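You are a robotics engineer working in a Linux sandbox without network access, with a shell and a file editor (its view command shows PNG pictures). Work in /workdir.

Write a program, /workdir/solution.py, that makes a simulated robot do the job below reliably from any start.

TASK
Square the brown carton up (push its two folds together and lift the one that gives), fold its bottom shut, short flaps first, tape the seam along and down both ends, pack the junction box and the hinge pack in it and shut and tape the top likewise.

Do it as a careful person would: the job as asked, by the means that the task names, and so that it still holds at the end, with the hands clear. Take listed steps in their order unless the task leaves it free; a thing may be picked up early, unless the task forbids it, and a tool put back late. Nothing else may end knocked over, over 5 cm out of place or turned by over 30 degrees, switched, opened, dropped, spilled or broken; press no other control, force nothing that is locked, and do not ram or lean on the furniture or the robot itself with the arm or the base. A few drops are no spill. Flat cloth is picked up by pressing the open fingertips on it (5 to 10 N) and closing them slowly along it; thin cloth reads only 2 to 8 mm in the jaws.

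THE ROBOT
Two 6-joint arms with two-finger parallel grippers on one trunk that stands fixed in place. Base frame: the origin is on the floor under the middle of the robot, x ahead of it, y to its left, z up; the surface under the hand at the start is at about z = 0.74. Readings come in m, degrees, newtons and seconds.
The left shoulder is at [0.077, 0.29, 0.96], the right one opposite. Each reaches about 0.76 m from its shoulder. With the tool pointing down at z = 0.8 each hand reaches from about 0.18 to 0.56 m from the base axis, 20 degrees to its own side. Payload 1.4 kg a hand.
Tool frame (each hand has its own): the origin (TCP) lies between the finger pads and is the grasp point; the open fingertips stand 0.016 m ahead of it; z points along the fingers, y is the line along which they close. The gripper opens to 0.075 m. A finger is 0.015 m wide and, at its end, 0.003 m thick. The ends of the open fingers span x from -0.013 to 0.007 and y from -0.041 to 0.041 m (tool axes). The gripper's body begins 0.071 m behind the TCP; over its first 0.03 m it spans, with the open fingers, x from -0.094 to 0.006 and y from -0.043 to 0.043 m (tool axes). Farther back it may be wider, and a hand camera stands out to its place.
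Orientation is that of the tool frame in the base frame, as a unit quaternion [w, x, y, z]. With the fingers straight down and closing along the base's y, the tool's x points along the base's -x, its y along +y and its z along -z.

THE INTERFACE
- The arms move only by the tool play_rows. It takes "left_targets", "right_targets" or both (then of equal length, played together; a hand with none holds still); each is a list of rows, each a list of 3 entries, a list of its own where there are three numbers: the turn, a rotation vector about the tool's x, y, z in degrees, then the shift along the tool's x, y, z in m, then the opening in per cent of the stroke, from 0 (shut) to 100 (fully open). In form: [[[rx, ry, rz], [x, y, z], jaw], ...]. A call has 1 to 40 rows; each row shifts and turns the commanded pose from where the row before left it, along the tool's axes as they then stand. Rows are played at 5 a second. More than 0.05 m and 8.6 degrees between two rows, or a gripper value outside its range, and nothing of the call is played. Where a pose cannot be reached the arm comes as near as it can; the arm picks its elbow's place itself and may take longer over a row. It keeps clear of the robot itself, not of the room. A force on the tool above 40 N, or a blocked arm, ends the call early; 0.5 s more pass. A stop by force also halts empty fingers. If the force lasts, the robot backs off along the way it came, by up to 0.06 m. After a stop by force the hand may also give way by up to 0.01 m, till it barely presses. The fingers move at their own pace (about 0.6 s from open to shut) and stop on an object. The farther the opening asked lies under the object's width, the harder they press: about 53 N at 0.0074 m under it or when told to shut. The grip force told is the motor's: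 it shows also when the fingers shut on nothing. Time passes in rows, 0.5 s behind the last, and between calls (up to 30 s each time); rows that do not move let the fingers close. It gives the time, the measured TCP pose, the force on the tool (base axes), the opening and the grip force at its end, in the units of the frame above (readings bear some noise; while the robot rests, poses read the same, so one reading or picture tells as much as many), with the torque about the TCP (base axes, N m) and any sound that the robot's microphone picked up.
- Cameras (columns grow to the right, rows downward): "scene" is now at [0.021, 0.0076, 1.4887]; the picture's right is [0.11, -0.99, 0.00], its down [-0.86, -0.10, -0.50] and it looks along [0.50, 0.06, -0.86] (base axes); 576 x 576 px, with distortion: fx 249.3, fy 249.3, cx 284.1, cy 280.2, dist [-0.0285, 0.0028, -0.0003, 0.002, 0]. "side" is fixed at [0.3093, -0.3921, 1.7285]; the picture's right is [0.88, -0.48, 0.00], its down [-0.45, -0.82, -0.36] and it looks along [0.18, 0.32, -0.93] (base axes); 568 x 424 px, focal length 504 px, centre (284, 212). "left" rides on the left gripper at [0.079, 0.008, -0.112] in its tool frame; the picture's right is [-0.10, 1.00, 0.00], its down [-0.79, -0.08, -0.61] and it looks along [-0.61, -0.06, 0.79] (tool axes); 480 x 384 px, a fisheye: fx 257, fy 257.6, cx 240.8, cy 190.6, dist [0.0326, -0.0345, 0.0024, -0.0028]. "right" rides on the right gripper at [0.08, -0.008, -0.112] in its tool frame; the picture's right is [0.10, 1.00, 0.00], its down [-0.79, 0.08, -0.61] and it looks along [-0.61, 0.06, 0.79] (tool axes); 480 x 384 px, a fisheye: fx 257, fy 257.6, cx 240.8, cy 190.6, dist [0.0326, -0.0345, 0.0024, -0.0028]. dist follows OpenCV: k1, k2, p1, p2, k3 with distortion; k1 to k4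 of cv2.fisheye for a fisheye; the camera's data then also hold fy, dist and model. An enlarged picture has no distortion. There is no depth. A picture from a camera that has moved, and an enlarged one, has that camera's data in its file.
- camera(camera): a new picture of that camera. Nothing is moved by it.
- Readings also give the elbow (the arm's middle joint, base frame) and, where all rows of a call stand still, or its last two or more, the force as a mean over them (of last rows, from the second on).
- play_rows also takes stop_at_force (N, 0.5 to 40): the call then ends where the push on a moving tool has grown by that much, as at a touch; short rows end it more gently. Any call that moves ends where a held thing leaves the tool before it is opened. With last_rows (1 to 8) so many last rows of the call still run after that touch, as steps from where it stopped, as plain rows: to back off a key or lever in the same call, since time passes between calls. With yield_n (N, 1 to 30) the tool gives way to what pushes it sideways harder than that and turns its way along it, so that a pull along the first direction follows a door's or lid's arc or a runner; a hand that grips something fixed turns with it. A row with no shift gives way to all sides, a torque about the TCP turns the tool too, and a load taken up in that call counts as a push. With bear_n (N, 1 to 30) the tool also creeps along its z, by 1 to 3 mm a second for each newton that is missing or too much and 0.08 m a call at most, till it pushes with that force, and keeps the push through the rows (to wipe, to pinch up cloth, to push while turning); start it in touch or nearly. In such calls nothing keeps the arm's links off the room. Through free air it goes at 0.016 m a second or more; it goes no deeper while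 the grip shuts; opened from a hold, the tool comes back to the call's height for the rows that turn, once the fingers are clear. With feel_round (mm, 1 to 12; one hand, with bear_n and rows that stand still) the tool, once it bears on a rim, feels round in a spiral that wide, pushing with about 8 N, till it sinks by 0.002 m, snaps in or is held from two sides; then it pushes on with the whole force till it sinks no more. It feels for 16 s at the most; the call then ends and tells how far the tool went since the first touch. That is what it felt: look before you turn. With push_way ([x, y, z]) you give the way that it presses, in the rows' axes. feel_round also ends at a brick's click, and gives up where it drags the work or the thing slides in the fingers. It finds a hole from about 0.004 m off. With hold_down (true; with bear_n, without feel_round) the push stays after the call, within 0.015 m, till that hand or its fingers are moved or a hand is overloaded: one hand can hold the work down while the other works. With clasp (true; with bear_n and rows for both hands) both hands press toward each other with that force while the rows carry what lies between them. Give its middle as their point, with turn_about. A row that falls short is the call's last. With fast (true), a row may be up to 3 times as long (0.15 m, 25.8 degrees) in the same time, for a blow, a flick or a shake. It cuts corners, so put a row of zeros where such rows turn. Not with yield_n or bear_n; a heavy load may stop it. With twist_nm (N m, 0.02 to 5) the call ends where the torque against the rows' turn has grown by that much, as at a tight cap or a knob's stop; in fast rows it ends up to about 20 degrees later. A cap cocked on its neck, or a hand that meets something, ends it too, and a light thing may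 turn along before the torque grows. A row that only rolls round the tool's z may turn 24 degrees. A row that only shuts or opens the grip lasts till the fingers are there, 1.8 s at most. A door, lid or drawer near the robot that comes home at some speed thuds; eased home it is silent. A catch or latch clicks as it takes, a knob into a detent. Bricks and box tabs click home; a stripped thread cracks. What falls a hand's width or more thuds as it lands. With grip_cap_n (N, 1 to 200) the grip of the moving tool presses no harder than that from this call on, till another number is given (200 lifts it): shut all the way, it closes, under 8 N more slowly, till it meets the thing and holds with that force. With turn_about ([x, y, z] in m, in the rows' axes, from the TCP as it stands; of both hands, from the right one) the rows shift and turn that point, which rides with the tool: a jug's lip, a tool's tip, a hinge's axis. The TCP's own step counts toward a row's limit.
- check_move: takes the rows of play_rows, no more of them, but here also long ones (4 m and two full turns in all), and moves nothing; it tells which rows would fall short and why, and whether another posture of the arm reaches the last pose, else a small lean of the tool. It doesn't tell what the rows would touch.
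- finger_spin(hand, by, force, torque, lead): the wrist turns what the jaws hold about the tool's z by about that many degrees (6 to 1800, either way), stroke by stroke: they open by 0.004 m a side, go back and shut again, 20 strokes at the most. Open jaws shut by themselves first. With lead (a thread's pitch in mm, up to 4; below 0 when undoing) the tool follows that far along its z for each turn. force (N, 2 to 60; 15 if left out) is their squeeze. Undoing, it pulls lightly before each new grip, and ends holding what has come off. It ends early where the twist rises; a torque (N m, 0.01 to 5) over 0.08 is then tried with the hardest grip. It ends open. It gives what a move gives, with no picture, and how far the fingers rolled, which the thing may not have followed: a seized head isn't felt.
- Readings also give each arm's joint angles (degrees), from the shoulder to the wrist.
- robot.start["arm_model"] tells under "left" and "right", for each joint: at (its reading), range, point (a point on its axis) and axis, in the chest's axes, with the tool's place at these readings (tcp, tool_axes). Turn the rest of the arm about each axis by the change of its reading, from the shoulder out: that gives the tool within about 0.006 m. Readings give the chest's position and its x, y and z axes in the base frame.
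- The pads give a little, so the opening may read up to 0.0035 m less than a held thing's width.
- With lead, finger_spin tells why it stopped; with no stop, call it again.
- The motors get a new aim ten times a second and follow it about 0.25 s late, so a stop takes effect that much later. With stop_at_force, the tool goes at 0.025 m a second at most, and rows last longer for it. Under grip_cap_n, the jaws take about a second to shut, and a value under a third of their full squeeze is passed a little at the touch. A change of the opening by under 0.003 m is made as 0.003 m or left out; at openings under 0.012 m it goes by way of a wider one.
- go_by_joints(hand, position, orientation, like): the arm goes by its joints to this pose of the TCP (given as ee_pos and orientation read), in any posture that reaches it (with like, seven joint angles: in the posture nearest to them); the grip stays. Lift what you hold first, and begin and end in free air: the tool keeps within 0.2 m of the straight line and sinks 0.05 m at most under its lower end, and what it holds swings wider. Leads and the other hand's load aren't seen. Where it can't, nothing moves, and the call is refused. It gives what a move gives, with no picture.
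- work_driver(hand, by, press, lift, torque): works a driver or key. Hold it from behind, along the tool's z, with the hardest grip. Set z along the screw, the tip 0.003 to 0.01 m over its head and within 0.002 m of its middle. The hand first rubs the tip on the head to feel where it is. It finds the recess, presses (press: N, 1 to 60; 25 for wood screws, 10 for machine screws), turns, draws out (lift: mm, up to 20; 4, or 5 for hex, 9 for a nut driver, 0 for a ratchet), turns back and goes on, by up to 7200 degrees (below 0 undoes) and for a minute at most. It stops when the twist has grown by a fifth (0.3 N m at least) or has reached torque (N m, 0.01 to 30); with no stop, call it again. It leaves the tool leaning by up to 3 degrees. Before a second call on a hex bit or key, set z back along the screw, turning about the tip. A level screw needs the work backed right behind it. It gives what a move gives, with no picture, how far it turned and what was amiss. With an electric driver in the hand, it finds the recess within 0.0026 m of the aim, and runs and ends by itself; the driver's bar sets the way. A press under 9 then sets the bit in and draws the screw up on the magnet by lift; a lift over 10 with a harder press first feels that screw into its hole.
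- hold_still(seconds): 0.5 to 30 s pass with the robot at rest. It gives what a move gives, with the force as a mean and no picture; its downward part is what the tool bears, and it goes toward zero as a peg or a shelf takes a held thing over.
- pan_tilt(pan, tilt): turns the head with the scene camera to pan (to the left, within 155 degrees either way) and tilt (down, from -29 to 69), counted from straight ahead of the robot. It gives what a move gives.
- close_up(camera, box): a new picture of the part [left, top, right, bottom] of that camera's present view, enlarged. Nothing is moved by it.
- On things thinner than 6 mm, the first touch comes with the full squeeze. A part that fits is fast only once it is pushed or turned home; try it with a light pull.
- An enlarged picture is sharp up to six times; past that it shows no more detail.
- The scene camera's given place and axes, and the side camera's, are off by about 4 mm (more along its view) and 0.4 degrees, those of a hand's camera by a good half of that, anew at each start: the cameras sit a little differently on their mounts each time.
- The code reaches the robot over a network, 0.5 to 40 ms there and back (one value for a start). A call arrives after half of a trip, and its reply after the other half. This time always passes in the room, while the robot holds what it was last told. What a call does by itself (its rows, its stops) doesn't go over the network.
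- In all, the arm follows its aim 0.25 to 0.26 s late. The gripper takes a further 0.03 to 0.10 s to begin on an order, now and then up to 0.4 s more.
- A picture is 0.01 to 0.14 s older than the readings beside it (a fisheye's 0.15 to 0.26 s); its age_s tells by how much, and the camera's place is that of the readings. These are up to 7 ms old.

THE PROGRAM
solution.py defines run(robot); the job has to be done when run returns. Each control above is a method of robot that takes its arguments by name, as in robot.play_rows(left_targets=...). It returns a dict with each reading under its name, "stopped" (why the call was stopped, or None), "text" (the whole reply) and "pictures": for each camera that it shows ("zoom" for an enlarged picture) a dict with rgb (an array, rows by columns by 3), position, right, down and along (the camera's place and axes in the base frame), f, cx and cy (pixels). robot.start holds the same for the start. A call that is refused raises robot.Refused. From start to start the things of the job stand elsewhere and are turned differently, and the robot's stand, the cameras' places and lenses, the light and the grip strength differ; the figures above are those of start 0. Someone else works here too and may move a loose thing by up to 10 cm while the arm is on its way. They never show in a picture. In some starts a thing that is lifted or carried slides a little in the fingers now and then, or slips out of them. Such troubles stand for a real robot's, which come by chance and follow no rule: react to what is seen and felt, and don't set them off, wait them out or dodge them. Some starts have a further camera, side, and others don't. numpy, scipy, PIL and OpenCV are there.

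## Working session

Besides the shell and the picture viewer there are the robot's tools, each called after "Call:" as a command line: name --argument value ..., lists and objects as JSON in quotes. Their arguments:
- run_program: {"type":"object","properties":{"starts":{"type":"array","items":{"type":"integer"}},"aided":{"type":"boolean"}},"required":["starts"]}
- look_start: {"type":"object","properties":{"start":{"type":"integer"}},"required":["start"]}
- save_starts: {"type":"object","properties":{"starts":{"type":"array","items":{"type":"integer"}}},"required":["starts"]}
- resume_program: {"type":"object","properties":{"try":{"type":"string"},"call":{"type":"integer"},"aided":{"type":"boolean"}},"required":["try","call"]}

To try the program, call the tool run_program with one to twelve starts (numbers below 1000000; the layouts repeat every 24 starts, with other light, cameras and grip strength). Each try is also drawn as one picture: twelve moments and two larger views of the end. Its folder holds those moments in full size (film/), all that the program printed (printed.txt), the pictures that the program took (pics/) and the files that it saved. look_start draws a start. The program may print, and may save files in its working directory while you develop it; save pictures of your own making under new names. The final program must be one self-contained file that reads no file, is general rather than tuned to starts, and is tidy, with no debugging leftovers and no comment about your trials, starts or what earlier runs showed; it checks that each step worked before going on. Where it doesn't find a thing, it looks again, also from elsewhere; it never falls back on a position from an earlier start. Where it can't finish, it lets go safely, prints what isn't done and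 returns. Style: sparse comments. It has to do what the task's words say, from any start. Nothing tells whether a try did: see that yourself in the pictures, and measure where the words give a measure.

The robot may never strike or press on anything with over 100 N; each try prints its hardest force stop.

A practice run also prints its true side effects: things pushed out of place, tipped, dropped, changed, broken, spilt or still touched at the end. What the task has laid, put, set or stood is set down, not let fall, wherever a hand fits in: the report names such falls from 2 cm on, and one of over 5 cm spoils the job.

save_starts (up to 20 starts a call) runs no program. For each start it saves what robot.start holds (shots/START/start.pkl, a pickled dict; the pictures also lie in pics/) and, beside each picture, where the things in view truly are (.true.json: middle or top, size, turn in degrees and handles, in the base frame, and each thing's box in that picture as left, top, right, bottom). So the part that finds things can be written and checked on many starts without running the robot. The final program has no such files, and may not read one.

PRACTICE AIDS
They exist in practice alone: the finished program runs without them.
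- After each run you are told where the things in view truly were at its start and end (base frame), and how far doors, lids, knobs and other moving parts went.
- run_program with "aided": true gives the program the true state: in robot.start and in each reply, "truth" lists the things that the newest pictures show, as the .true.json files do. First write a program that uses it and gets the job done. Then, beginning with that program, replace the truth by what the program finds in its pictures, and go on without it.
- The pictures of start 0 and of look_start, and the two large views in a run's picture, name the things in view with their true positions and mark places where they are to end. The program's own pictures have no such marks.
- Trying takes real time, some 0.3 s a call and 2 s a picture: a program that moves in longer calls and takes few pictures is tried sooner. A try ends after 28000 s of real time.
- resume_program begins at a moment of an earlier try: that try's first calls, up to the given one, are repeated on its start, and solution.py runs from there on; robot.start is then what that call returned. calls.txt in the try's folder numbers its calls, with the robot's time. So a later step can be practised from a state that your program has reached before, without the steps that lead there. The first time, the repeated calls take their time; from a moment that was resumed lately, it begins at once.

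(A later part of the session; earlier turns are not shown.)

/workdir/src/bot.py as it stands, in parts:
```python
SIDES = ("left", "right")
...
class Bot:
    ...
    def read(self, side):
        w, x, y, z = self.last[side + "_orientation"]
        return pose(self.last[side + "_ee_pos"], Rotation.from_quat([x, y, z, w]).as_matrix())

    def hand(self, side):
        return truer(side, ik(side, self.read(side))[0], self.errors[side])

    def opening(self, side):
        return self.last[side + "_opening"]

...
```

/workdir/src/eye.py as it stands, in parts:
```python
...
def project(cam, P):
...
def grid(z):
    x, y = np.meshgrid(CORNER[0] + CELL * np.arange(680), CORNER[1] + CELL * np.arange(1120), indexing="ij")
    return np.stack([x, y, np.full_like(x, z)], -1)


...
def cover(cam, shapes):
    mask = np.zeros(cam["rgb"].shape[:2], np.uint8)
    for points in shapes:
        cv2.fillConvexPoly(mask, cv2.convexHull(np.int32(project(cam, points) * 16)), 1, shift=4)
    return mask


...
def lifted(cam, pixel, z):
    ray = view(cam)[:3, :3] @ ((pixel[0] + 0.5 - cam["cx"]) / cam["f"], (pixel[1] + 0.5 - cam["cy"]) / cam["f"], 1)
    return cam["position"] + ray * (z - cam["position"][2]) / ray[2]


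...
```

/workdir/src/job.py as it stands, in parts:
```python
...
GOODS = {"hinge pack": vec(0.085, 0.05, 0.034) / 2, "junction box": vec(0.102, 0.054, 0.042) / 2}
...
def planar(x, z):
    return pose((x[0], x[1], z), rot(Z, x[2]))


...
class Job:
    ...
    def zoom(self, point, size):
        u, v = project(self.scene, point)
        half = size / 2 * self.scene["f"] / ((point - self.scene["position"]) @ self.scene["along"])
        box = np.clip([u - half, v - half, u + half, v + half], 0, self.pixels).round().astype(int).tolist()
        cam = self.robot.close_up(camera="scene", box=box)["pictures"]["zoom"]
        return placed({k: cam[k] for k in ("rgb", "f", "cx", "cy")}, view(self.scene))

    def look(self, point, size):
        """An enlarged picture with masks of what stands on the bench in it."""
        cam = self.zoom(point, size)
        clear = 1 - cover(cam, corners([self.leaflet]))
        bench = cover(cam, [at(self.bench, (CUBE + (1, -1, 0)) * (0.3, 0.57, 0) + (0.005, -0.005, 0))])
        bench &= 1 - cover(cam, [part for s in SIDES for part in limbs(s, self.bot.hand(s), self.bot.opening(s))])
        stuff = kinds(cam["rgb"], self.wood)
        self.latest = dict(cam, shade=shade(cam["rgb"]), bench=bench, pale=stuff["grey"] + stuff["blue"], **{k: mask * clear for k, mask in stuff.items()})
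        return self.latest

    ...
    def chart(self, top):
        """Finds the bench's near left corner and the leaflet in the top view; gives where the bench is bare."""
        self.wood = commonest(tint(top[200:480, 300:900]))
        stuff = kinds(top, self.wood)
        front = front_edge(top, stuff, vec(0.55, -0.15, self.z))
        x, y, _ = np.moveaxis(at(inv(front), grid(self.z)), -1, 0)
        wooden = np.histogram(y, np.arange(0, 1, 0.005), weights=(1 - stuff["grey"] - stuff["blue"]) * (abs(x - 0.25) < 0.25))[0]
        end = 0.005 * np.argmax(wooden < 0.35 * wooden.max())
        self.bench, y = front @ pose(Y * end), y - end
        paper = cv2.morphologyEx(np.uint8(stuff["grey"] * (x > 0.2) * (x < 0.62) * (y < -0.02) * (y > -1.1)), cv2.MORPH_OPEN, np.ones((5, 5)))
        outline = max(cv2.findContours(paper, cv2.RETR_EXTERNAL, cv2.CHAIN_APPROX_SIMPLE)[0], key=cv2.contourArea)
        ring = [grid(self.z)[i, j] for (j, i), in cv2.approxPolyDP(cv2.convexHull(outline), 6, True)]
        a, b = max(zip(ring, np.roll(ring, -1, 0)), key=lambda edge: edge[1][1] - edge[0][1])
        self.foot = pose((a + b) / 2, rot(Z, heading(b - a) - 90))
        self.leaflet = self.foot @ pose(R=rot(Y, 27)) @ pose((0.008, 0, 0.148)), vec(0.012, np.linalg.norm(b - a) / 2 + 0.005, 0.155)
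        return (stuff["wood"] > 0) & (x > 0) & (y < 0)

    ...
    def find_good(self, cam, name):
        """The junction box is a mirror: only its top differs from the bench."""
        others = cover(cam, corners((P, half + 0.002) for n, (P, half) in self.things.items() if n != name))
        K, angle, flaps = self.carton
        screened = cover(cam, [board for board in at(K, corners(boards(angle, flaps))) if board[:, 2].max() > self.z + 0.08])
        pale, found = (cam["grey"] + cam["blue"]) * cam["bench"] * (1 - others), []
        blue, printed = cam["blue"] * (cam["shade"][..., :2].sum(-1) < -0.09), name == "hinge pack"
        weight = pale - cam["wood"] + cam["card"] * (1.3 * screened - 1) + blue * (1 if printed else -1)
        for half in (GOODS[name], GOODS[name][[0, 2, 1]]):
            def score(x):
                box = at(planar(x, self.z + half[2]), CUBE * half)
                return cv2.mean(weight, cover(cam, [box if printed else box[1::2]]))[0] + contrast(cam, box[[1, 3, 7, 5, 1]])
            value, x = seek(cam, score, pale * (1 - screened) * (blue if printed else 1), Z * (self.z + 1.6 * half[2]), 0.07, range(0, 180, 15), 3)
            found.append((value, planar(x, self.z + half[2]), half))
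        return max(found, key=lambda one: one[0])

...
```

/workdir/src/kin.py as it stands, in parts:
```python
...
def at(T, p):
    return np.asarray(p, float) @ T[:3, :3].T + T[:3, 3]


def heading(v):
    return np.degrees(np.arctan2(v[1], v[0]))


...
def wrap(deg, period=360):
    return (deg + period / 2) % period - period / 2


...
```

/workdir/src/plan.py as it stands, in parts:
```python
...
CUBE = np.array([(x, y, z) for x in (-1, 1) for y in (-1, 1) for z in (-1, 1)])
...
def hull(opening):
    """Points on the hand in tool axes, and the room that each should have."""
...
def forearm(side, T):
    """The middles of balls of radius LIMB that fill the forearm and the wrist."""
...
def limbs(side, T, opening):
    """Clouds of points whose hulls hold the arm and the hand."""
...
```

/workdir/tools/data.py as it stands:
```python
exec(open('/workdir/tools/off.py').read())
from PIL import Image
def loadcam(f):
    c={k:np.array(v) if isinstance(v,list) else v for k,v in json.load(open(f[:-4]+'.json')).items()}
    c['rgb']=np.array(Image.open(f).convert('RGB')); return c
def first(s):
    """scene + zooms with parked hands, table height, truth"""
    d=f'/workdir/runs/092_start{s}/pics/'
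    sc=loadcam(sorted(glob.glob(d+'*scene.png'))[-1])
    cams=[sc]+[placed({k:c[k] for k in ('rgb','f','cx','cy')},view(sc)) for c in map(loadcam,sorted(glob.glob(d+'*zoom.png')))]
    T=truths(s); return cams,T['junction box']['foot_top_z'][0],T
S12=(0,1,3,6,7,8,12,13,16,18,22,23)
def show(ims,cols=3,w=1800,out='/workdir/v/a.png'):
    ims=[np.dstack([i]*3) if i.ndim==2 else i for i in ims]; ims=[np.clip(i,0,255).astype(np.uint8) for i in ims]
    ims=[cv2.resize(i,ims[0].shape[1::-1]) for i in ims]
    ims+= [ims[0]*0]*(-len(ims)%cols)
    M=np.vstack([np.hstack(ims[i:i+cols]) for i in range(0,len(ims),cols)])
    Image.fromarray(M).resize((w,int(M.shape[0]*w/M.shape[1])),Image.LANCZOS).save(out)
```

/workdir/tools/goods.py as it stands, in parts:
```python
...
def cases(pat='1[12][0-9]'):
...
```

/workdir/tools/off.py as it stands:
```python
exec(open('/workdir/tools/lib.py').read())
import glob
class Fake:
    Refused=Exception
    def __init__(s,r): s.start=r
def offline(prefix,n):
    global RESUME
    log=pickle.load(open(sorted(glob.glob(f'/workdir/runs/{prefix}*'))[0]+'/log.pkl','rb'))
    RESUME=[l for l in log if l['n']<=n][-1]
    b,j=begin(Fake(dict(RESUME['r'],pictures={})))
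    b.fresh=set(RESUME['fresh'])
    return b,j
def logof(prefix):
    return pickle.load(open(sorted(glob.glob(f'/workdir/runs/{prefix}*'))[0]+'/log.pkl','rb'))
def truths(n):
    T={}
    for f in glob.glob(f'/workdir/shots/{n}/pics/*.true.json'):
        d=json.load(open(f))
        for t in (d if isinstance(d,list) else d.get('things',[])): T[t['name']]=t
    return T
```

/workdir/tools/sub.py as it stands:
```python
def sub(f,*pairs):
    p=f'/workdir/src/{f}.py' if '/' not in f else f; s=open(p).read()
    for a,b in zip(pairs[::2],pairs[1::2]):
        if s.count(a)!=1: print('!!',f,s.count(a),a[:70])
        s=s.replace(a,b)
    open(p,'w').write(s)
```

```bash
cd /workdir; python3 - <<'E'
exec(open('tools/sub.py').read())
sub('/workdir/src/job.py','''        bench = cover(cam, [at(self.bench, (CUBE + (1, -1, 0)) * (0.3, 0.57, 0) + (0.005, -0.005, 0))])
        bench &= 1 - cover(cam, [part for s in SIDES for part in limbs(s, self.bot.hand(s), self.bot.opening(s))])
''','''        free = 1 - cover(cam, [part for s in SIDES for part in limbs(s, self.bot.hand(s), self.bot.opening(s))])
        bench, above = (cover(cam, [at(self.bench, (CUBE + (1, -1, 1)) * (0.3, 0.57, h / 2) + (0.005, -0.005, 0))]) & free for h in (0, 0.06))
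''','bench=bench, pale','bench=bench, above=above, pale',
'''(cam["grey"] + cam["blue"]) * cam["bench"] * (1 - others), []''','''cam["pale"] * np.float32(0.3 * cam["bench"] + 0.7 * cam["above"]) * (1 - others), []''',
'pale * (1 - screened) * (blue','pale * cam["bench"] * (1 - screened) * (blue',
'''for half in (GOODS[name], GOODS[name][[0, 2, 1]]):''','''for half, doubt in ((GOODS[name], 0), (GOODS[name][[0, 2, 1]], 0.06)):''','found.append((value, planar(x, self.z + half[2]), half))','found.append((value - doubt, planar(x, self.z + half[2]), half))')
E
cat > /tmp/t.py <<'E'
import sys; sys.argv+=['x']
exec(open('/workdir/tools/goods.py').read())
for run,n,z in (('123_start93',396,443),('123_start83',394,443),('123_start83',411,461),('123_start83',480,529)):
    b,j=offline(run,n); cam=look(j,f'runs/{run}/pics/{z}_zoom.png'); t=b.truth['junction box']
    s,P,h=j.find_good(cam,'junction box'); print(round(s,2),((P[:3,3]-t['centre'])*1000).round(),heading(P[:3,0]).round(),t['yaw'],h)
for n,b,j,fs in cases('12[13]'):
    out=[]
    for name,f in zip(GOODS,fs[2:4]):
        s,P,h=j.find_good(look(j,f),name); t=b.truth[name]; out+=[round(s,2),((P[:2,3]-t['centre'][:2])*1000).round(),round(wrap(heading(P[:3,0])-t['yaw'],180)),h[2]]
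    print(n,*out,end=' | ')
E
python3 /tmp/t.py; grep -n "DONE turn" -A32 runs/123_start80/out.txt | cut -c1-200
```

```text
1.59 [ 4.  4. -2.] -1.0 -1.0 [0.051 0.027 0.021]
1.7 [ 4.  3. -5.] -4.0 -3.0 [0.051 0.027 0.021]
191:DONE turn the carton over 394 694
192-<carton 0.89> [396] see [0.47 0.024] -54 err [-10 1 3] [0 0 1] a 89/88 f [0 0 0 0]/[1 1 1 0]
193-grasp 0.38 1 (0, 12, 0)
194-401 taken L-308,-40,-245 F-1,0,2 o49
195-405 down L-33,-6,31 F7,-1,3 o49
196-contents 0.0059
197-<carton 0.89> [412] see [0.468 0.023] -54 err [-11 1 3] [0 0 0] a 89/88 f [0 0 0 0]/[ 1 1 1 -1]
198-signs True 0.9 True
199-413 hinge pack -35,-23,21 129.0 0 
200-<carton 0.88> [415] see [0.467 0.023] -53 err [-11 1 3] [0 0 1] a 89/88 f [0 0 0 0]/[ 1 1 1 -1]
201-grasp 0.48 5 (0, 0, 0)
202-420 taken L-413,-32,-260 F0,0,1 o53
203-424 down L-18,11,-21 F-6,1,6 o53
204-!! stopped stopped in row 4 (left hand): the held thing left the tool; the commanded pose is now the measured one
205-!! recover stopped in row 4 (left hand): 
206-contents 0.0107
207-!! again carton 0.82418627
208-<carton 0.83> [441] see [0.467 0.023] -53 err [-11 0 4] [0 0 1] a 89/88 f [0 0 0 0]/[ 1 1 1 -1]
209-signs False 1.49 False
210-!! again carton 0.8288216
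211-<carton 0.83> [448] see [0.468 0.024] -54 err [-11 1 4] [0 0 1] a 89/88 f [0 0 0 0]/[ 1 1 1 -1]
212-!! again junction box -0.7470847368240356
213-!! moved junction box
214-HALT the junction box is not to be seen
215-!! again carton 0.8314116
216-<carton 0.83> [464] see [0.467 0.023] -53 err [-11 0 4] [0 0 1] a 89/88 f [0 0 0 0]/[ 1 1 1 -1]Traceback (most recent call last):
  File "/tmp/t.py", line 4, in <module>
    b,j=offline(run,n); cam=look(j,f'runs/{run}/pics/{z}_zoom.png'); t=b.truth['junction box']
                            ~~~~^^^^^^^^^^^^^^^^^^^^^^^^^^^^^^^^^^^
  File "<string>", line 4, in look
  File "<string>", line 4, in loadcam
FileNotFoundError: [Errno 2] No such file or directory: 'runs/123_start83/pics/461_zoom.json'
```

```bash
cd /workdir; cat >> tools/data.py <<'E'
def zoomof(run,n):
    """the last zoom taken at or before call n"""
    calls=[l.split() for l in open(f'/workdir/runs/{run}/calls.txt')]
    return sorted(glob.glob(f'/workdir/runs/{run}/pics/*zoom.png'))[sum(1 for c in calls if int(c[0])<=n and c[3]=='close_up')-1]
E
cat > /tmp/t.py <<'E'
import sys; sys.argv+=['x']
exec(open('/workdir/tools/goods.py').read())
b,j=offline('123_start80',442); cam=look(j,zoomof('123_start80',442)); s,P,h=j.find_good(cam,'junction box'); print(s,P[:3,3],h)
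im=cam['rgb'].copy(); cv2.polylines(im,[np.int32(project(cam,at(P,CUBE*h)[[1,3,7,5]]))],True,(255,0,0),1)
show([im,cam['pale']*cam['above']*200+50*cam['bench']],2,1400)
for run,n in (('123_start83',411),('123_start83',480)):
    b,j=offline(run,n); cam=look(j,zoomof(run,n)); t=b.truth['junction box']
    s,P,h=j.find_good(cam,'junction box'); print(round(s,2),((P[:3,3]-t['centre'])*1000).round(),heading(P[:3,0]).round(),t['yaw'],h)
for n,b,j,fs in cases('12[13]'):
    out=[]
    for name,f in zip(GOODS,fs[2:4]):
        s,P,h=j.find_good(look(j,f),name); t=b.truth[name]; out+=[round(s,2),((P[:2,3]-t['centre'][:2])*1000).round(),round(wrap(heading(P[:3,0])-t['yaw'],180)),h[2]]
    print(n,*out,end=' | ')
E
python3 /tmp/t.py
```

```text
1.3799493312835693 [0.6595 0.1472 0.7552] [0.051 0.027 0.021]
1.69 [ 4.  3. -5.] 176.0 -4.0 [0.051 0.027 0.021]
1.35 [ 4.  3. -5.] 172.0 -7.0 [0.051 0.027 0.021]
93 2.31 [4. 3.] 0 0.017 1.78 [3. 3.] 0 0.021 | 90 2.22 [4. 3.] 0 0.017 1.95 [5. 2.] 1 0.021 | 83 2.4 [5. 2.] 0 0.017 1.92 [4. 2.] 0 0.021 | 80 2.32 [-10.   1.] 0 0.017 1.91 [-9.  0.] 0 0.021 | 78 2.34 [4. 7.] 0 0.017 1.79 [2. 6.] 1 0.021 | 77 2.44 [11. -0.] 0 0.017 1.92 [10. -0.] 0 0.021 | 75 2.07 [-6.  4.] 0 0.017 1.53 [-5.  4.] 0 0.021 | 74 2.36 [ 6. -2.] 0 0.017 1.64 [ 4. -1.] 0 0.021 | 73 2.26 [-6.  0.] 1 0.017 1.83 [-5.  1.] 0 0.021 | 72 2.31 [ 1. -0.] 0 0.017 1.85 [-0.  1.] 0 0.021 | 70 2.31 [6. 2.] 0 0.017 1.82 [4. 1.] 0 0.021 | 62 2.45 [4. 5.] 1 0.017 1.95 [3. 4.] 0 0.021 | 71 2.32 [-5.  7.] 1 0.017 1.91 [-4.  6.] 0 0.021 | 69 2.34 [5. 3.] 0 0.017 1.9 [4. 3.] 0 0.021 | 68 2.37 [1. 3.] 0 0.017 1.94 [1. 2.] 0 0.021 | 67 2.42 [-7.  2.] 0 0.017 1.88 [-8.  2.] 0 0.021 | 65 2.4 [-3.  7.] 1 0.017 1.84 [-4.  6.] 1 0.021 | 64 2.17 [-4.  3.] 0 0.017 1.83 [-3.  4.] 0 0.021 | 63 2.35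 [-6. -2.] 0 0.017 1.92 [-7. -1.] 0 0.021 | 61 2.38 [11.  6.] 0 0.017 1.81 [9. 6.] 0 0.021 | 55 2.32 [5. 3.] 1 0.017 1.8 [3. 1.] 0 0.021 | 
```

View /workdir/v/a.png

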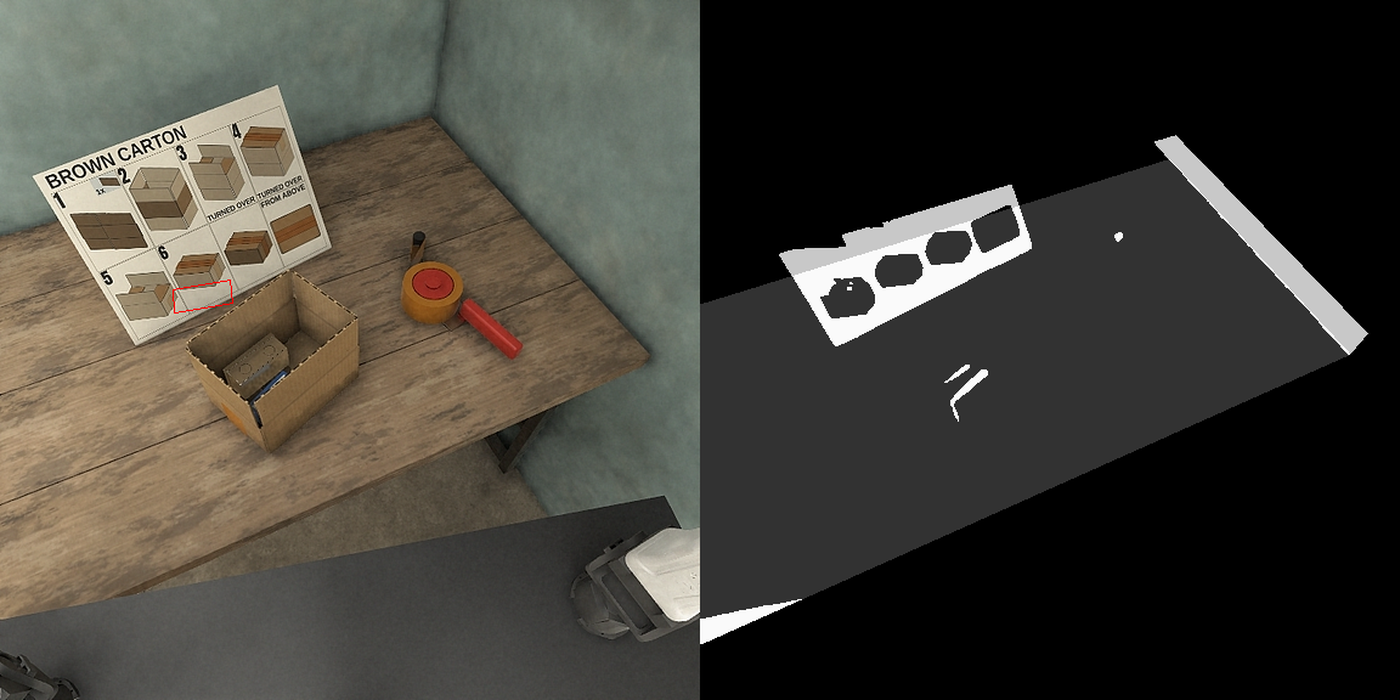

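```bash
cd /workdir; python3 - <<'E'
exec(open('tools/sub.py').read())
sub('/workdir/src/job.py','''cam["pale"] * np.float32(0.3''','''(cam["grey"] + cam["blue"]) * np.float32(0.3''',
'''cover(cam, [part for s in SIDES for part in limbs''','''cover(cam, [CUBE * (0.175, 0.8, 0) + Z * self.z] + [part for s in SIDES for part in limbs''',
'(0.3, 0.57, h / 2)','(0.3, 0.57 - h, h / 2)')
E
cat > /tmp/t.py <<'E'
import sys; sys.argv+=['x']
exec(open('/workdir/tools/goods.py').read())
b,j=offline('123_start80',442); cam=look(j,zoomof('123_start80',442)); s,P,h=j.find_good(cam,'junction box'); print(s,P[:3,3],h)
k=len(cam['rgb'])/700
print([lifted(cam,np.array(p)*k,j.z).round(3) for p in ((60,608),(665,385),(350,505))])
E
python3 /tmp/t.py; grep -n "other arm" -B6 -A12 runs/123_start80/out.txt | cut -c1-170 | head -50; grep -n "force on the tool" -B8 -A3 runs/123_start62/out.txt | cut -c1-170
```

```text
0.7396180033683777 [0.3983 0.0463 0.7552] [0.051 0.027 0.021]
[array([0.182, 0.36 , 0.734]), array([ 0.36 , -0.612,  0.734]), array([ 0.251, -0.049,  0.734])]
7-53 down L-257,345,-50 F-1,0,1 o54
8-grasp 1.33 0 (0, 6, 0)
9-64 taken L-193,210,-64 F0,0,1 o49
10-68 down L-164,296,-62 F-2,0,1 o49
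11-[74] see [0.466 0.084] -34 err [-7 2 3] [0 0 0] a 1/2 f [0 0 0 0]/[0 0 0 0]
12-slide 16 {'left': ([-0.14, -0.09], 16), 'right': ([0.05, 0.03], 16)}
13:left hand out of reach, approached as far as the arm can: row 11 (row 11: the arm would meet the other arm; short by 0.007 m and 1.0 degrees) right hand out of reach, 
14-[81] see [0.466 0.084] -34 err [-7 2 3] [0 0 0] a 1/2 f [0 0 0 0]/[0 0 0 0]
15-[82] see [0.466 0.084] -33 err [-8 2 3] [0 0 0] a 1/2 f [0 0 0 0]/[0 0 0 0]
16-slide 16 {'left': ([-0.14, -0.09], 16), 'right': ([0.05, 0.03], 16)}
17:left hand out of reach, approached as far as the arm can: row 10 (row 10: the arm would meet the other arm; short by 0.007 m and 1.0 degrees) !! stopped {'left': 'row 
18:left hand out of reach, approached as far as the arm can: row 1 (row 1: the arm would meet the other arm; short by 0.006 m and 1.0 degrees) !! stopped {'left': 'row 1 
19-[89] see [ 0.454 -0.043] -44 err [-7 2 3] [0 0 0] a 1/2 f [0 0 0 0]/[0 0 0 0]
20-[90] see [ 0.454 -0.043] -44 err [-7 2 3] [0 0 0] a 1/2 f [0 0 0 0]/[0 0 0 0]
21-slide 12 {'left': ([-0.14, -0.06], 12), 'right': ([0.05, 0.09], 12)}
22:right hand out of reach, approached as far as the arm can: row 15 (row 15: the arm would meet the other arm; short by 0.011 m and 0.0 degrees) !! stopped stopped in ro
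23-!! recover stopped in row 16 (right hand)
24-[99] see [ 0.457 -0.036] -42 err [-7 1 3] [0 0 0] a 1/2 f [0 0 0 0]/[0 0 0 0]
25-102 table 44 -0.4 K463,-37,804 ypr-42,0,0 a2 L0,18,-64 F0,0,14 o0 R45,-108,-45 F-12,-6,19 o75
26-104 hook -115 -0.1 R50,-92,-40 F-2,-3,1 o75
27-105 hook -113 2.0 R50,-90,-37 F-1,-2,-1 o75
28-106 hook -112 2.3 R50,-89,-37 F-2,-3,1 o75
29-107 hook -111 2.7 R51,-88,-36 F-5,-3,-1 o75
30-108 rubbed f0,0,-8,0,0,0,0,0 R50,-87,-28 F-3,-4,-6 o75
31-110 pinch K476,-26,807 ypr-39,0,-4 a2 f0,0,-34,0,4,0,-3,-3 R50,-104,-24 F7,3,-7 o3
32-113 moved 12/12 K515,27,816 ypr-71,3,-7 a2 f0,0,-29,0,2,0,-2,-2
33-116 lifted K501,22,831 ypr-77,-10,0 a28 f0,0,-45,0,1,0,-1,-1 R47,-98,51 F0,-3,-6 o3
34-117 lowered K499,12,824 ypr-80,-6,-1 a15 f0,0,-41,0,1,0,-1,-1 R54,-102,15 F1,0,1 o2
5-grasp 0.7 0 (0, 0, 0)
6-49 taken K455,-196,812 ypr-113,0,0 a2 f0,0,0,0,0,0,0,0 L-390,-235,-62 F-1,0,2 o54
7-53 down L-527,-158,-60 F0,0,1 o54
8-grasp 0.74 0 (0, 0, 0)
9-64 taken L-378,-119,-72 F-1,0,2 o49
10-68 down L-432,-122,-72 F0,-1,-1 o49
11-[74] see [ 0.461 -0.194] -112 err [ 6 2 -6] [0 0 0] a 1/2 f [0 0 0 0]/[0 0 0 0]
12-slide 10 {'left': ([-0.14, -0.09], 10), 'right': ([0.0, 0.09], 10)}
13:!! stopped stopped in row 11 (left hand): the force on the tool passed its limit at 40 N (the readings are from after the stop); th
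14-!! recover stopped in row 11 (left hand):
15-[84] see [ 0.454 -0.18 ] -111 err [ 6 2 -6] [0 0 0] a 1/2 f [0 0 0 0]/[0 0 0 0]
16-[85] see [ 0.454 -0.18 ] -111 err [ 6 2 -6] [0 0 0] a 1/2 f [0 0 0 0]/[0 0 0 0]
```

```bash
cd /workdir; grep -n "def grid" -A4 src/eye.py; python3 - <<'E'
exec(open('tools/sub.py').read())
sub('/workdir/src/job.py','''[CUBE * (0.175, 0.8, 0) + Z * self.z] + [part''','''[part''',
'''(cover(cam, [at(self.bench, (CUBE + (1, -1, 1)) * (0.3, 0.57 - h, h / 2) + (0.005, -0.005, 0))]) & free''','''(cover(cam, [np.r_[self.outline, self.outline + Z * h]]) & free''',
'''        paper = cv2.morphologyEx(np.uint8(stuff["grey"] * (x > 0.2) * (x < 0.62) * (y < -0.02) * (y > -1.1)), cv2.MORPH_OPEN, np.ones((5, 5)))
''','''        wood, paper = (cv2.morphologyEx(np.uint8(stuff[kind] * (x > near) * (x < 0.62) * (y < -edge) * (y > -1.1)), cv2.MORPH_OPEN, np.ones((5, 5)))
                       for kind, near, edge in (("wood", 0.005, 0.005), ("grey", 0.2, 0.02)))
        self.outline = np.array([grid(self.z)[i, j] for (j, i), in cv2.convexHull(cv2.findNonZero(wood))])
''')
E
cat src/square.py | sed -n 1,112p
```

```text
43:def grid(z):
44-    x, y = np.meshgrid(CORNER[0] + CELL * np.arange(680), CORNER[1] + CELL * np.arange(1120), indexing="ij")
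45-    return np.stack([x, y, np.full_like(x, z)], -1)
46-
47-


class Squarer(Packer):
    """Opens the flat carton."""

    def flat(self):
        K, angle, flaps = self.carton
        yaw = heading(K[:3, 0])
        return pose((*at(K, -X * arc(SHORT / 2, angle)[0])[:2], self.z), rot(Z, yaw)), yaw, angle, flaps

    def flat_way(self, K):
        """Steps that bring the flat carton between the hands, clear of the leaflet and the gun."""
        ring = np.array([(u, v, 0) for u in np.linspace(-0.17, 0.17, 11) for v in np.linspace(-0.12, 0.12, 9) if max(abs(u) - 0.16, abs(v) - 0.11) > 0])
        gun = self.fixtures()[1:]

        def cost(x):
            F = planar(x, self.z)
            near, left = at(inv(self.bench) @ F, [(0.055, -0.15, 0), (-0.46, 0, 0)])
            lacks = 0.045 - distance(at(F, ring), [self.leaflet]).min(), 0.05 - distance(at(F, ring), gun).min(), -near[0], left[1]
            off = np.r_[(at(F, -0.07 * X)[:2] - (0.47, self.spot[1] - 0.02)) / (0.08, 0.1), wrap(x[2] + 86) / 22]
            return np.linalg.norm(off) + (np.maximum(lacks, 0) ** 2 / vec(0.025, 0.04, 0.02, 0.04) ** 2).sum()

        way, steps = [vec(*K[:2, 3], heading(K[:3, 0]))], (np.indices((3, 3, 3)).reshape(3, -1).T - 1) * (0.01, 0.01, 3)
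        while cost(best := min(way[-1] + steps, key=cost)) < cost(way[-1]) - 0.01:
            way.append(best)
        return np.array([planar(x, self.z + 0.008) for x in way])

    def slide(self, way):
        """Drags the flat carton along its way under the fingertips, as far as both hands reach."""
        bot, solids = self.bot, self.around()
        marks = np.array([(u, v, 0) for u in np.linspace(-0.145, 0.145, 7) for v in (-0.09, -0.06, -0.03, 0.03, 0.09)])
        paths, reach = {}, {}
        for s in SIDES:
            out = carried(way, marks) - BASE[s]
            paths[s] = np.array([[tip(BASE[s] + d, down(heading(d), np.interp(np.hypot(*d[:2]), (0.3, 0.5), (10, 30)))) for d in row] for row in out])
            reach[s] = np.cumprod((ease(s, paths[s], solids[1:], 0.022) > 0.4) & (carried(inv(self.bench) @ way, marks)[..., 0] > 0.025), 0).sum(0)

        def merit(pair):
            n = min(reach[s][i] for s, i in zip(SIDES, pair))
            hands = [carried(paths[s][:n + 1:3, i], hull(0.022)[0][::2]) for s, i in zip(SIDES, pair)]
            return (n >= min(len(way), 5)) * n * min(np.linalg.norm(np.diff(marks[list(pair)], axis=0)), 0.22) ** 2 * (np.linalg.norm(hands[0][:, None] - hands[1][:, :, None], axis=-1).min() > 0.045)

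        pair = max(np.ndindex(len(marks), len(marks)), key=merit)
        chosen = dict(zip(SIDES, pair)) if merit(pair) else dict(right=np.argmax(reach["right"] - np.linalg.norm(marks, axis=1) * 100))
        paths = {s: paths[s][:min(reach[s][i] for s, i in chosen.items()), i] for s, i in chosen.items()}; print("slide", len(way), {s: (marks[i][:2].round(2).tolist(), len(paths[s])) for s, i in chosen.items()})
        self.travel(solids, dict.fromkeys(paths, 30), **{s: shifted(p[0], Z * 0.03) for s, p in paths.items()})
        travel = {s: np.linalg.norm((p[-1] - p[0])[:3, 3]) + 0.001 for s, p in paths.items()}
        press = {s: 3 + 6 * travel[s] / max(travel.values()) for s in paths}
        bot.play(**{s: bot.line(s, shifted(p[0], -Z * 0.005), pressing(s, p[0], -Z * press[s]), speed=0.07)
                    + [pressing(s, T, ((T - P)[:3, 3] * 22 - Z) * press[s]) for P, T in zip(p, p[1:])] for s, p in paths.items()}, rest=1)
        bot.play(**{s: bot.line(s, bot.hand(s), shifted(bot.hand(s), Z * 0.05)) for s in paths})
        self.travel(solids, **REST)
        self.carton = way[len(paths["right"]) - 1] @ inv(way[0]) @ self.carton[0], *self.carton[1:]

    def zones(self, way):
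        return ([(F, vec(0.17, 0.12, 0.1)) for F in way[::-3]] + [(way[-1] @ pose(-X * 0.25), vec(0.1, 0.06, 0.1))]
                + [(pose(self.spot + Y * 0.03, rot(Z, yaw)), vec(0.15, 0.07, 0.1)) for yaw in range(0, 180, 45)])

    def lay_out(self):
        """Clears the goods away and brings the flat carton between the hands."""
        for n in range(3):
            zones = self.zones(self.flat_way(self.carton[0]))
            for name in sorted(GOODS, key=lambda name: self.things[name][0][0, 3]):
                if self.parking(name, zones)[1] > (0.04 if n else 0.015):
                    self.park(name, zones)
            way = self.flat_way(self.see()[0])
            if len(way) < 5 + 2 * n and at(inv(self.bench) @ way[0], (0.055, -0.138, 0))[0] > 0 or len(way) < 2:
                return
            with self.guarded():
                self.slide(way)
            self.see()

    def take_flap(self, height):
        """The upper long flap juts over the lower short one: a finger feels for the bench, rubs the flap's edge up, and the hand shuts on it."""
        bot, solids = self.bot, self.around(*self.carton)
        C, yaw, *_ = self.flat()
        pad = vec(0, 0.0375, 0.016)
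        finger = lambda v, h, lean: tip(at(C, (0.125, v, h)), down(yaw + 180, lean, yaw + 90), pad)
        lean = max(range(44, 18, -3), key=lambda lean: min(4, *(ik("right", finger(v, 0, lean))[1] for v in (-0.13, -0.1))))
        felt = lambda: at(inv(C) @ bot.hand("right"), pad)[2]
        L, _ = attitude("left", [(at(C, (0.085, 0.025, h)), solids + body(finger(-0.1, 0.02, lean))) for h in (0.05, 0.016)], like=down(-60, 45))
        hold = lambda h: touch(at(C, (0.085, 0.025, h)), Z, L)
        self.travel(solids, dict(left=0, right=100), left=hold(0.04), right=finger(-0.126, 0.03, lean))
        bot.play(left=bot.line("left", hold(0.01), pressing("left", hold(0.01), -Z * 12), speed=0.08))
        for h in (-0.004, -0.008, -0.012):
            bot.go("right", finger(-0.126, h, lean), speed=0.025, rest=1); st(f"table {lean} {felt() * 1000:.1f}", *SIDES)
            if bot.force("right")[2] > 6:
                break
        height += felt() + 0.00012 * bot.force("right")[2]
        bot.go("right", finger(-0.133, height + 0.008, lean), finger(-0.126, height, lean), speed=0.04)
        aim = finger(-0.115, height, lean)
        up = -aim[:3, 1]
        for force in (0, 1, 2, 3):
            bot.go("right", pressing("right", aim, up * force, pad), speed=0.04); st(f"hook {at(inv(C) @ bot.hand('right'), pad)[1] * 1000:.0f} {(felt() - height) * 1000:.1f}", "right")
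            aim = aim @ pose(Z * np.clip(0.8 * (felt() - height), -0.003, 0.0015))
        v, h = arc(FLAP, 56 - lean)
        aim = shifted(aim, C[:3, 1] * (FLAP - v) + Z * h)
        bot.go("right", pressing("right", aim, up * 4.5, pad), speed=0.03); st("rubbed", "right")
        aim = aim @ pose(Y * at(inv(aim) @ C, (0, -CREASES[0], 0)))
        bot.go("right", pressing("right", aim, up * 5), jaw=0, speed=0.03, rest=4, grip_cap_n=50)
        bot.go("right", shifted(aim, Z * 0.012), speed=0.06, rest=1); st("pinch", "right")
        bot.go("left", hold(0.01), hold(0.05))

    def crack_open(self):
        """Lifts the upper wall by its flap, level, while the left hand holds the left fold down."""
        bot, way = self.bot, self.flat_way(self.carton[0])
        moves = way @ inv(way[0])
        moves = moves[:1 + np.cumprod(ik("right", moves[1:] @ bot.cmd["right"])[1] > 3).sum()]
        self.travel(self.around(), left=REST["left"])
        bot.play(right=moves @ bot.cmd["right"]); st(f"moved {len(moves)}/{len(way)}")
        self.carton = moves[-1] @ self.carton[0], *self.carton[1:]
        A = pressing("right", bot.cmd["right"], Z * 2)
```

```bash
cd /workdir; python3 - <<'E'
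exec(open('/workdir/tools/data.py').read())
for run,a,c in (('123_start62',75,76),('123_start80',91,92)):
  for e in logof(run):
    if a<=e['n']<=c:
        r=e['r']; print(e['n'],r['stopped'],*[(r[s+'_ee_pos'],r[s+'_force'],r[s+'_joint angles'],r[s+'_elbow']) for s in SIDES],sep='\n  ')
        T={s:np.array(e['cmd'][s]) for s in SIDES}; P={s:(at(T[s],hull(0.022)[0]),forearm(s,T[s])) for s in SIDES}
        print([np.linalg.norm(a[:,None]-b,axis=-1).min().round(3) for a in P['left'] for b in P['right']])
E
grep -n "DONE pack" -A32 runs/123_start90/out.txt | cut -c1-200
```

```text
75
  None
  ([0.4167, -0.0234, 0.7871], [-2.2, 3.0, 0.9], [41.9, 41.0, 0.0, 96.8, 12.9, 89.7, 1.8], [0.204, 0.1709, 1.1591])
  ([0.5329, -0.2354, 0.7846], [-2.1, -1.0, 0.4], [7.8, 41.0, 0.0, 97.0, 13.6, 90.1, 0.7], [0.252, -0.2738, 1.1589])
[np.float64(0.117), np.float64(0.174), np.float64(0.197), np.float64(0.23)]
76
  stopped in row 11 (left hand): the force on the tool passed its limit at 40 N (the readings are from after the stop); the commanded pose is now the measured one
  ([0.3781, -0.003, 0.7576], [-1.4, 2.3, 2.3], [43.0, 40.3, 0.0, 105.0, 10.3, 89.0, 1.8], [0.1992, 0.17, 1.161])
  ([0.5262, -0.229, 0.7666], [-3.9, -1.2, 0.7], [8.6, 42.2, 0.0, 100.0, 9.1, 90.1, 0.7], [0.2551, -0.27, 1.1561])
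[np.float64(0.106), np.float64(0.167), np.float64(0.162), np.float64(0.191)]
91
  stopped in row 16 (right hand): the force on the tool passed its limit at 43 N (the readings are from after the stop); the commanded pose is now the measured one
  ([0.3101, 0.0059, 0.7908], [-0.4, 0.0, 1.1], [50.9, 28.7, 0.0, 114.7, 15.6, 92.8, -0.8], [0.152, 0.1863, 1.192])
  ([0.5164, -0.1297, 0.7611], [3.1, 1.6, 4.3], [25.9, 60.5, 0.0, 64.3, 44.5, 104.4, -6.6], [0.2851, -0.1911, 1.0902])
[np.float64(0.07), np.float64(0.142), np.float64(0.14), np.float64(0.142)]
92
  None
  ([0.3103, 0.0061, 0.7908], [0.5, 0.5, 1.1], [50.9, 28.7, 0.0, 114.7, 15.6, 92.8, -0.8], [0.153, 0.186, 1.192])
  ([0.5164, -0.1299, 0.7612], [-0.1, -0.4, 4.6], [25.9, 60.5, 0.0, 64.4, 44.6, 104.4, -6.6], [0.2851, -0.1911, 1.0902])
[np.float64(0.07), np.float64(0.143), np.float64(0.14), np.float64(0.142)]
192:DONE pack the goods 403 694
193-<carton 0.91> [404] see [ 0.486 -0.021] -54 err [ 5 3 -1] [0 0 1] a 88/88 f [0 0 0 0]/[-1 1 1 -2]
194-flaps [0. 0. 0. 0.]
195-405 ready L-126,21,-45 F-1,0,2 o0 R128,15,33 F-4,1,1 o0
196-406 turned -107 K448,-15,781 ypr-104,0,90 a88 L-132,19,-84 F-5,0,2 o0 R124,17,11 F2,1,-2 o0
197-<carton 0.89> [407] see [ 0.453 -0.013] -104 err [ 5 2 -1] [0 0 0] a 87/88 f [0 0 0 0]/[-1 1 1 -2]
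198-fold {'left': np.int64(16), 'right': np.int64(16)}
199-!! route left 2.3 0
200-410 touch L-83,102,12 F-3,2,-1 o47 R82,102,12 F-3,-2,1 o38
201-411 fold 12 2.5 f90,90,90,90,-1,10,1,10 L-77,99,12 F0,3,2 o38 R73,102,13 F-2,-4,3 o38
202-412 fold 20 2.2 f90,90,90,90,-1,20,1,15 L-73,96,11 F1,3,4 o38 R66,100,13 F-1,-4,5 o38
203-413 fold 29 2.9 f90,90,90,90,-1,30,1,21 L-68,95,11 F1,4,5 o38 R58,96,14 F-1,-4,5 o38
204-414 fold 40 3.3 f90,90,90,90,-1,40,1,33 L-59,91,11 F1,4,4 o38 R51,92,14 F0,-4,4 o38
205-415 fold 54 3.2 f90,90,90,90,-1,53,1,48 L-50,84,10 F1,3,5 o38 R44,84,15 F0,-3,4 o38
206-416 fold 67 2.7 f90,90,90,90,-1,68,1,62 L-44,75,10 F0,2,5 o37 R38,74,14 F0,-2,6 o38
207-417 fold 80 2.2 f90,90,90,90,-1,81,1,76 L-40,64,9 F0,2,6 o37 R35,63,15 F0,-2,5 o38
208-418 fold 92 1.9 f90,90,90,90,-1,94,1,89 L-38,54,9 F1,1,4 o37 R34,52,14 F0,-2,6 o38
209-419 fold 98 1.6 f90,90,90,90,-1,100,1,94 L-39,50,9 F0,0,5 o37 R35,47,14 F0,-1,5 o38
210-422 released f90,90,90,90,-1,57,1,54 L-41,143,10 F0,1,-2 o38 R36,144,14 F-1,0,-2 o38
211-[423] see [ 0.453 -0.014] -104 err [ 5 2 -1] [0 0 1] a 87/88 f [ 0 55 0 55]/[-1 57 1 54]
212-flaps [ 0. 57.  0. 51.]
213-hold [-0.1 -0.9 -0.3] [-0.   0.3 -0.9]
214-426 held f90,90,90,90,-1,57,1,95 L-69,42,21 F-1,-1,6 o0
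215-nip 0.8 (20, 4, 0.036)
216-428 deep f90,90,90,90,-1,112,1,96 L-69,41,21 F0,0,5 o0 R76,9,26 F-1,0,12 o57
217-!! recover the hand does not get astride 
218-!! stopped stopped in row 1 (right hand): the held thing left the tool; the commanded pose is now the measured one
219-!! route left 3.3 -1
220-[436] see [ 0.453 -0.014] -104 err [ 5 1 -1] [0 0 1] a 88/88 f [ 0 57 0 51]/[-1 66 1 56]
221-flaps [ 0. 66.  0. 54.]
222-hold [-0.1 -0.9 -0.3] [-0.   0.3 -0.9]
223-439 held f90,90,90,90,-1,66,1,96 L-69,42,20 F1,1,6 o0
224-nip 0.8 (20, 4, 0.036)
```

```bash
cd /workdir; for d in runs/12[13]_start*; do [ -f $d/out.txt ] && echo ${d:14} $(sed -n '/DONE turn/,/DONE pack/p' $d/out.txt | grep -v "see\|contents\|signs\|recover\|taken\|DONE" | sed 's/f90[-0-9,]* //; s/^[0-9]* //; s/!! stopped.*left the tool.*/LEFT/; s/junction box/J/; s/hinge pack/H/; s/grasp//; s/down//' | cut -c1-50 | tr '\n' ';' | cut -c1-230); done
```

```text
55 0.27 1 (0, 30, 0); K530,-79,792 ypr-33,0,90 a87 L-15,3,26 F-4,4,5 o4;H -17,-25,28 148.0 4 ; 0.3 1 (0, 30, 0); L-17,8,-26 F2,-6,2 o54;J -23,-19,-27 145.0 3 ;
61 -0.36 0 (0, 36, 0); -0.32 0 (0, 42, 0);draw left 0.0 [0. 0.0225 0.016 ] [ 0.49 -0.1 ;H 588,184,756 -113.0 0 pad 10,3,8 F 0,0,5 ;H 500,209,756 -112.0 0 pad 8,0,8 F 5,-1,4 ; 0.93 0 (0, 6, 0); L-159,-49,-175 F0,-1,-1 o50; 0.4 7
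62 0.55 6 (0, 12, 0); 0.55 6 (0, 12, 0); 0.55 6 (0, 12, 0); 0.55 6 (0, 12, 0); 0.55 6 (0, 12, 0); 0.55 6 (0, 12, 0);HALT the H does not go into the carton;
63 0.4 8 (-0.012, 24, 0); L-35,-9,31 F6,0,3 o50;H -34,-24,22 148.0 0 ; 0.48 1 (0, 12, 0); L-14,4,-24 F-5,2,6 o53;J -38,-13,-47 127.0 88 ;
64 0.28 7 (0, 30, 0); L-23,-2,26 F5,1,4 o50;H -24,-24,21 136.0 4 ; 0.3 1 (0, 30, 0); L-12,8,-32 F-6,2,6 o54;J -18,-19,-36 138.0 0 ;
65 0.36 2 (-0.012, 24, 0); L-34,-1,21 F7,2,3 o49;H -24,-24,20 -45.0 4 ; 0.43 1 (0, 12, 0); L-17,11,-31 F-6,1,7 o54;LEFT;J -25,-14,-48 -54.0 88 ;
67 0.41 7 (0, 12, 0); L-36,-11,30 F7,-2,3 o50;H -38,-23,26 -49.0 0 ; 0.43 1 (0, 12, 0); L-29,-10,-29 F-4,2,0 o54;J -26,-20,-43 -52.0 4 ;
68 0.39 8 (-0.012, 24, 0); L-33,-6,25 F6,1,3 o50;H -26,-24,19 144.0 4 ; 0.48 1 (0, 12, 0); L-15,6,-30 F-5,1,7 o53;LEFT;J -37,-13,-47 129.0 88 ;
69 0.42 8 (0, 12, 0); L-31,-10,18 F6,-1,4 o50;H -38,-24,20 127.0 0 ; 0.45 11 (0, 0, 0); L-14,7,-33 F-5,2,6 o53;LEFT;J -21,-14,-48 -54.0 88 ;
70
71 0.37 7 (0, 12, 0); L-37,-8,28 F8,0,3 o50;H -41,-24,26 125.0 0 ; 0.3 1 (0, 30, 0); L-20,2,-32 F-6,2,5 o54;J -21,-19,-32 121.0 0 ;
62 0.4 7 (0, 12, 0); L-32,-14,19 F8,-2,4 o49;H -34,-22,22 -51.0 0 ; 0.45 1 (0, 12, 0); L-19,-5,-38 F-4,2,3 o54;J -19,-19,-33 128.0 0 ;
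70
72
73 0.4 8 (0, 12, 0); K482,-29,783 ypr-52,0,90 a88 L-36,-10,25 F6,-1,4 ;H -39,-24,18 129.0 0 ; 0.46 1 (0, 12, 0); L-16,4,-29 F-6,4,4 o54;J -19,-19,-39 131.0 0 ;
74 0.37 2 (-0.012, 24, 0); L-24,-6,22 F6,1,5 o49;H -30,-23,21 -36.0 4 ; 0.43 1 (0, 12, 0); L-19,-12,-38 F-3,4,2 o54;J -22,-20,-41 -52.0 3 ;
75 0.41 8 (-0.012, 24, 0); L-38,-6,27 F5,0,3 o50;H -26,-24,21 -46.0 4 ; 0.48 1 (0, 12, 0); L-34,-9,-35 F-4,1,2 o54;J -34,-19,-42 -53.0 0 ;
77 0.36 2 (-0.012, 24, 0); L-22,-5,15 F5,0,5 o50;H -27,-23,17 140.0 4 ; 0.43 1 (0, 12, 0); L-4,7,-39 F-5,2,7 o53;J -20,-14,-47 128.0 88 ;
78 0.41 8 (-0.012, 24, 0); L-33,-6,25 F7,0,3 o49;H -33,-24,23 -41.0 0 ; 0.39 7 (0, 12, 0); L-17,4,-33 F-7,4,4 o53;LEFT;J -35,-14,-48 124.0 88 ;
80 0.38 1 (0, 12, 0); L-33,-6,31 F7,-1,3 o49;H -35,-23,21 129.0 0 ; 0.48 5 (0, 0, 0); L-18,11,-21 F-6,1,6 o53;LEFT;!! again carton 0.82418627;!! again carton 0.8288216;!! again J -0.7470847368240356;!! moved J;!! again carton 0.8314
83 0.36 2 (-0.012, 24, 0); L-30,-5,18 F5,0,4 o50;H -23,-24,19 -42.0 4 ; 0.61 1 (0, 12, 0); 0.62 1 (0, 12, 0); 0.62 1 (0, 12, 0); 0.62 1 (0, 12, 0);<J 1.45> 0.62 1 (0, 12, 0);<J 1.37> 0.62 7 (0, 12, 0);HALT the J does not go into t
90 0.46 2 (-0.024, 18, 0); L-47,-9,20 F6,0,2 o50;H -34,-23,18 135.0 0 ; 0.44 1 (0, 12, 0); L-12,10,-33 F-8,2,5 o54;J -14,-13,-37 -52.0 88 ;
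93 0.46 2 (-0.024, 18, 0); L-47,-10,23 F7,0,2 o50;H -28,-23,24 131.0 5 ; 0.45 1 (0, 12, 0);!! moved J;<J 1.48> 0.64 1 (0, 12, 0);<J 1.46> 0.64 1 (0, 12, 0);<J 1.44> 0.64 1 (0, 12, 0);<J 1.43> 0.64 1 (0, 12, 0);<J 1.41> 0.64 1 (
```

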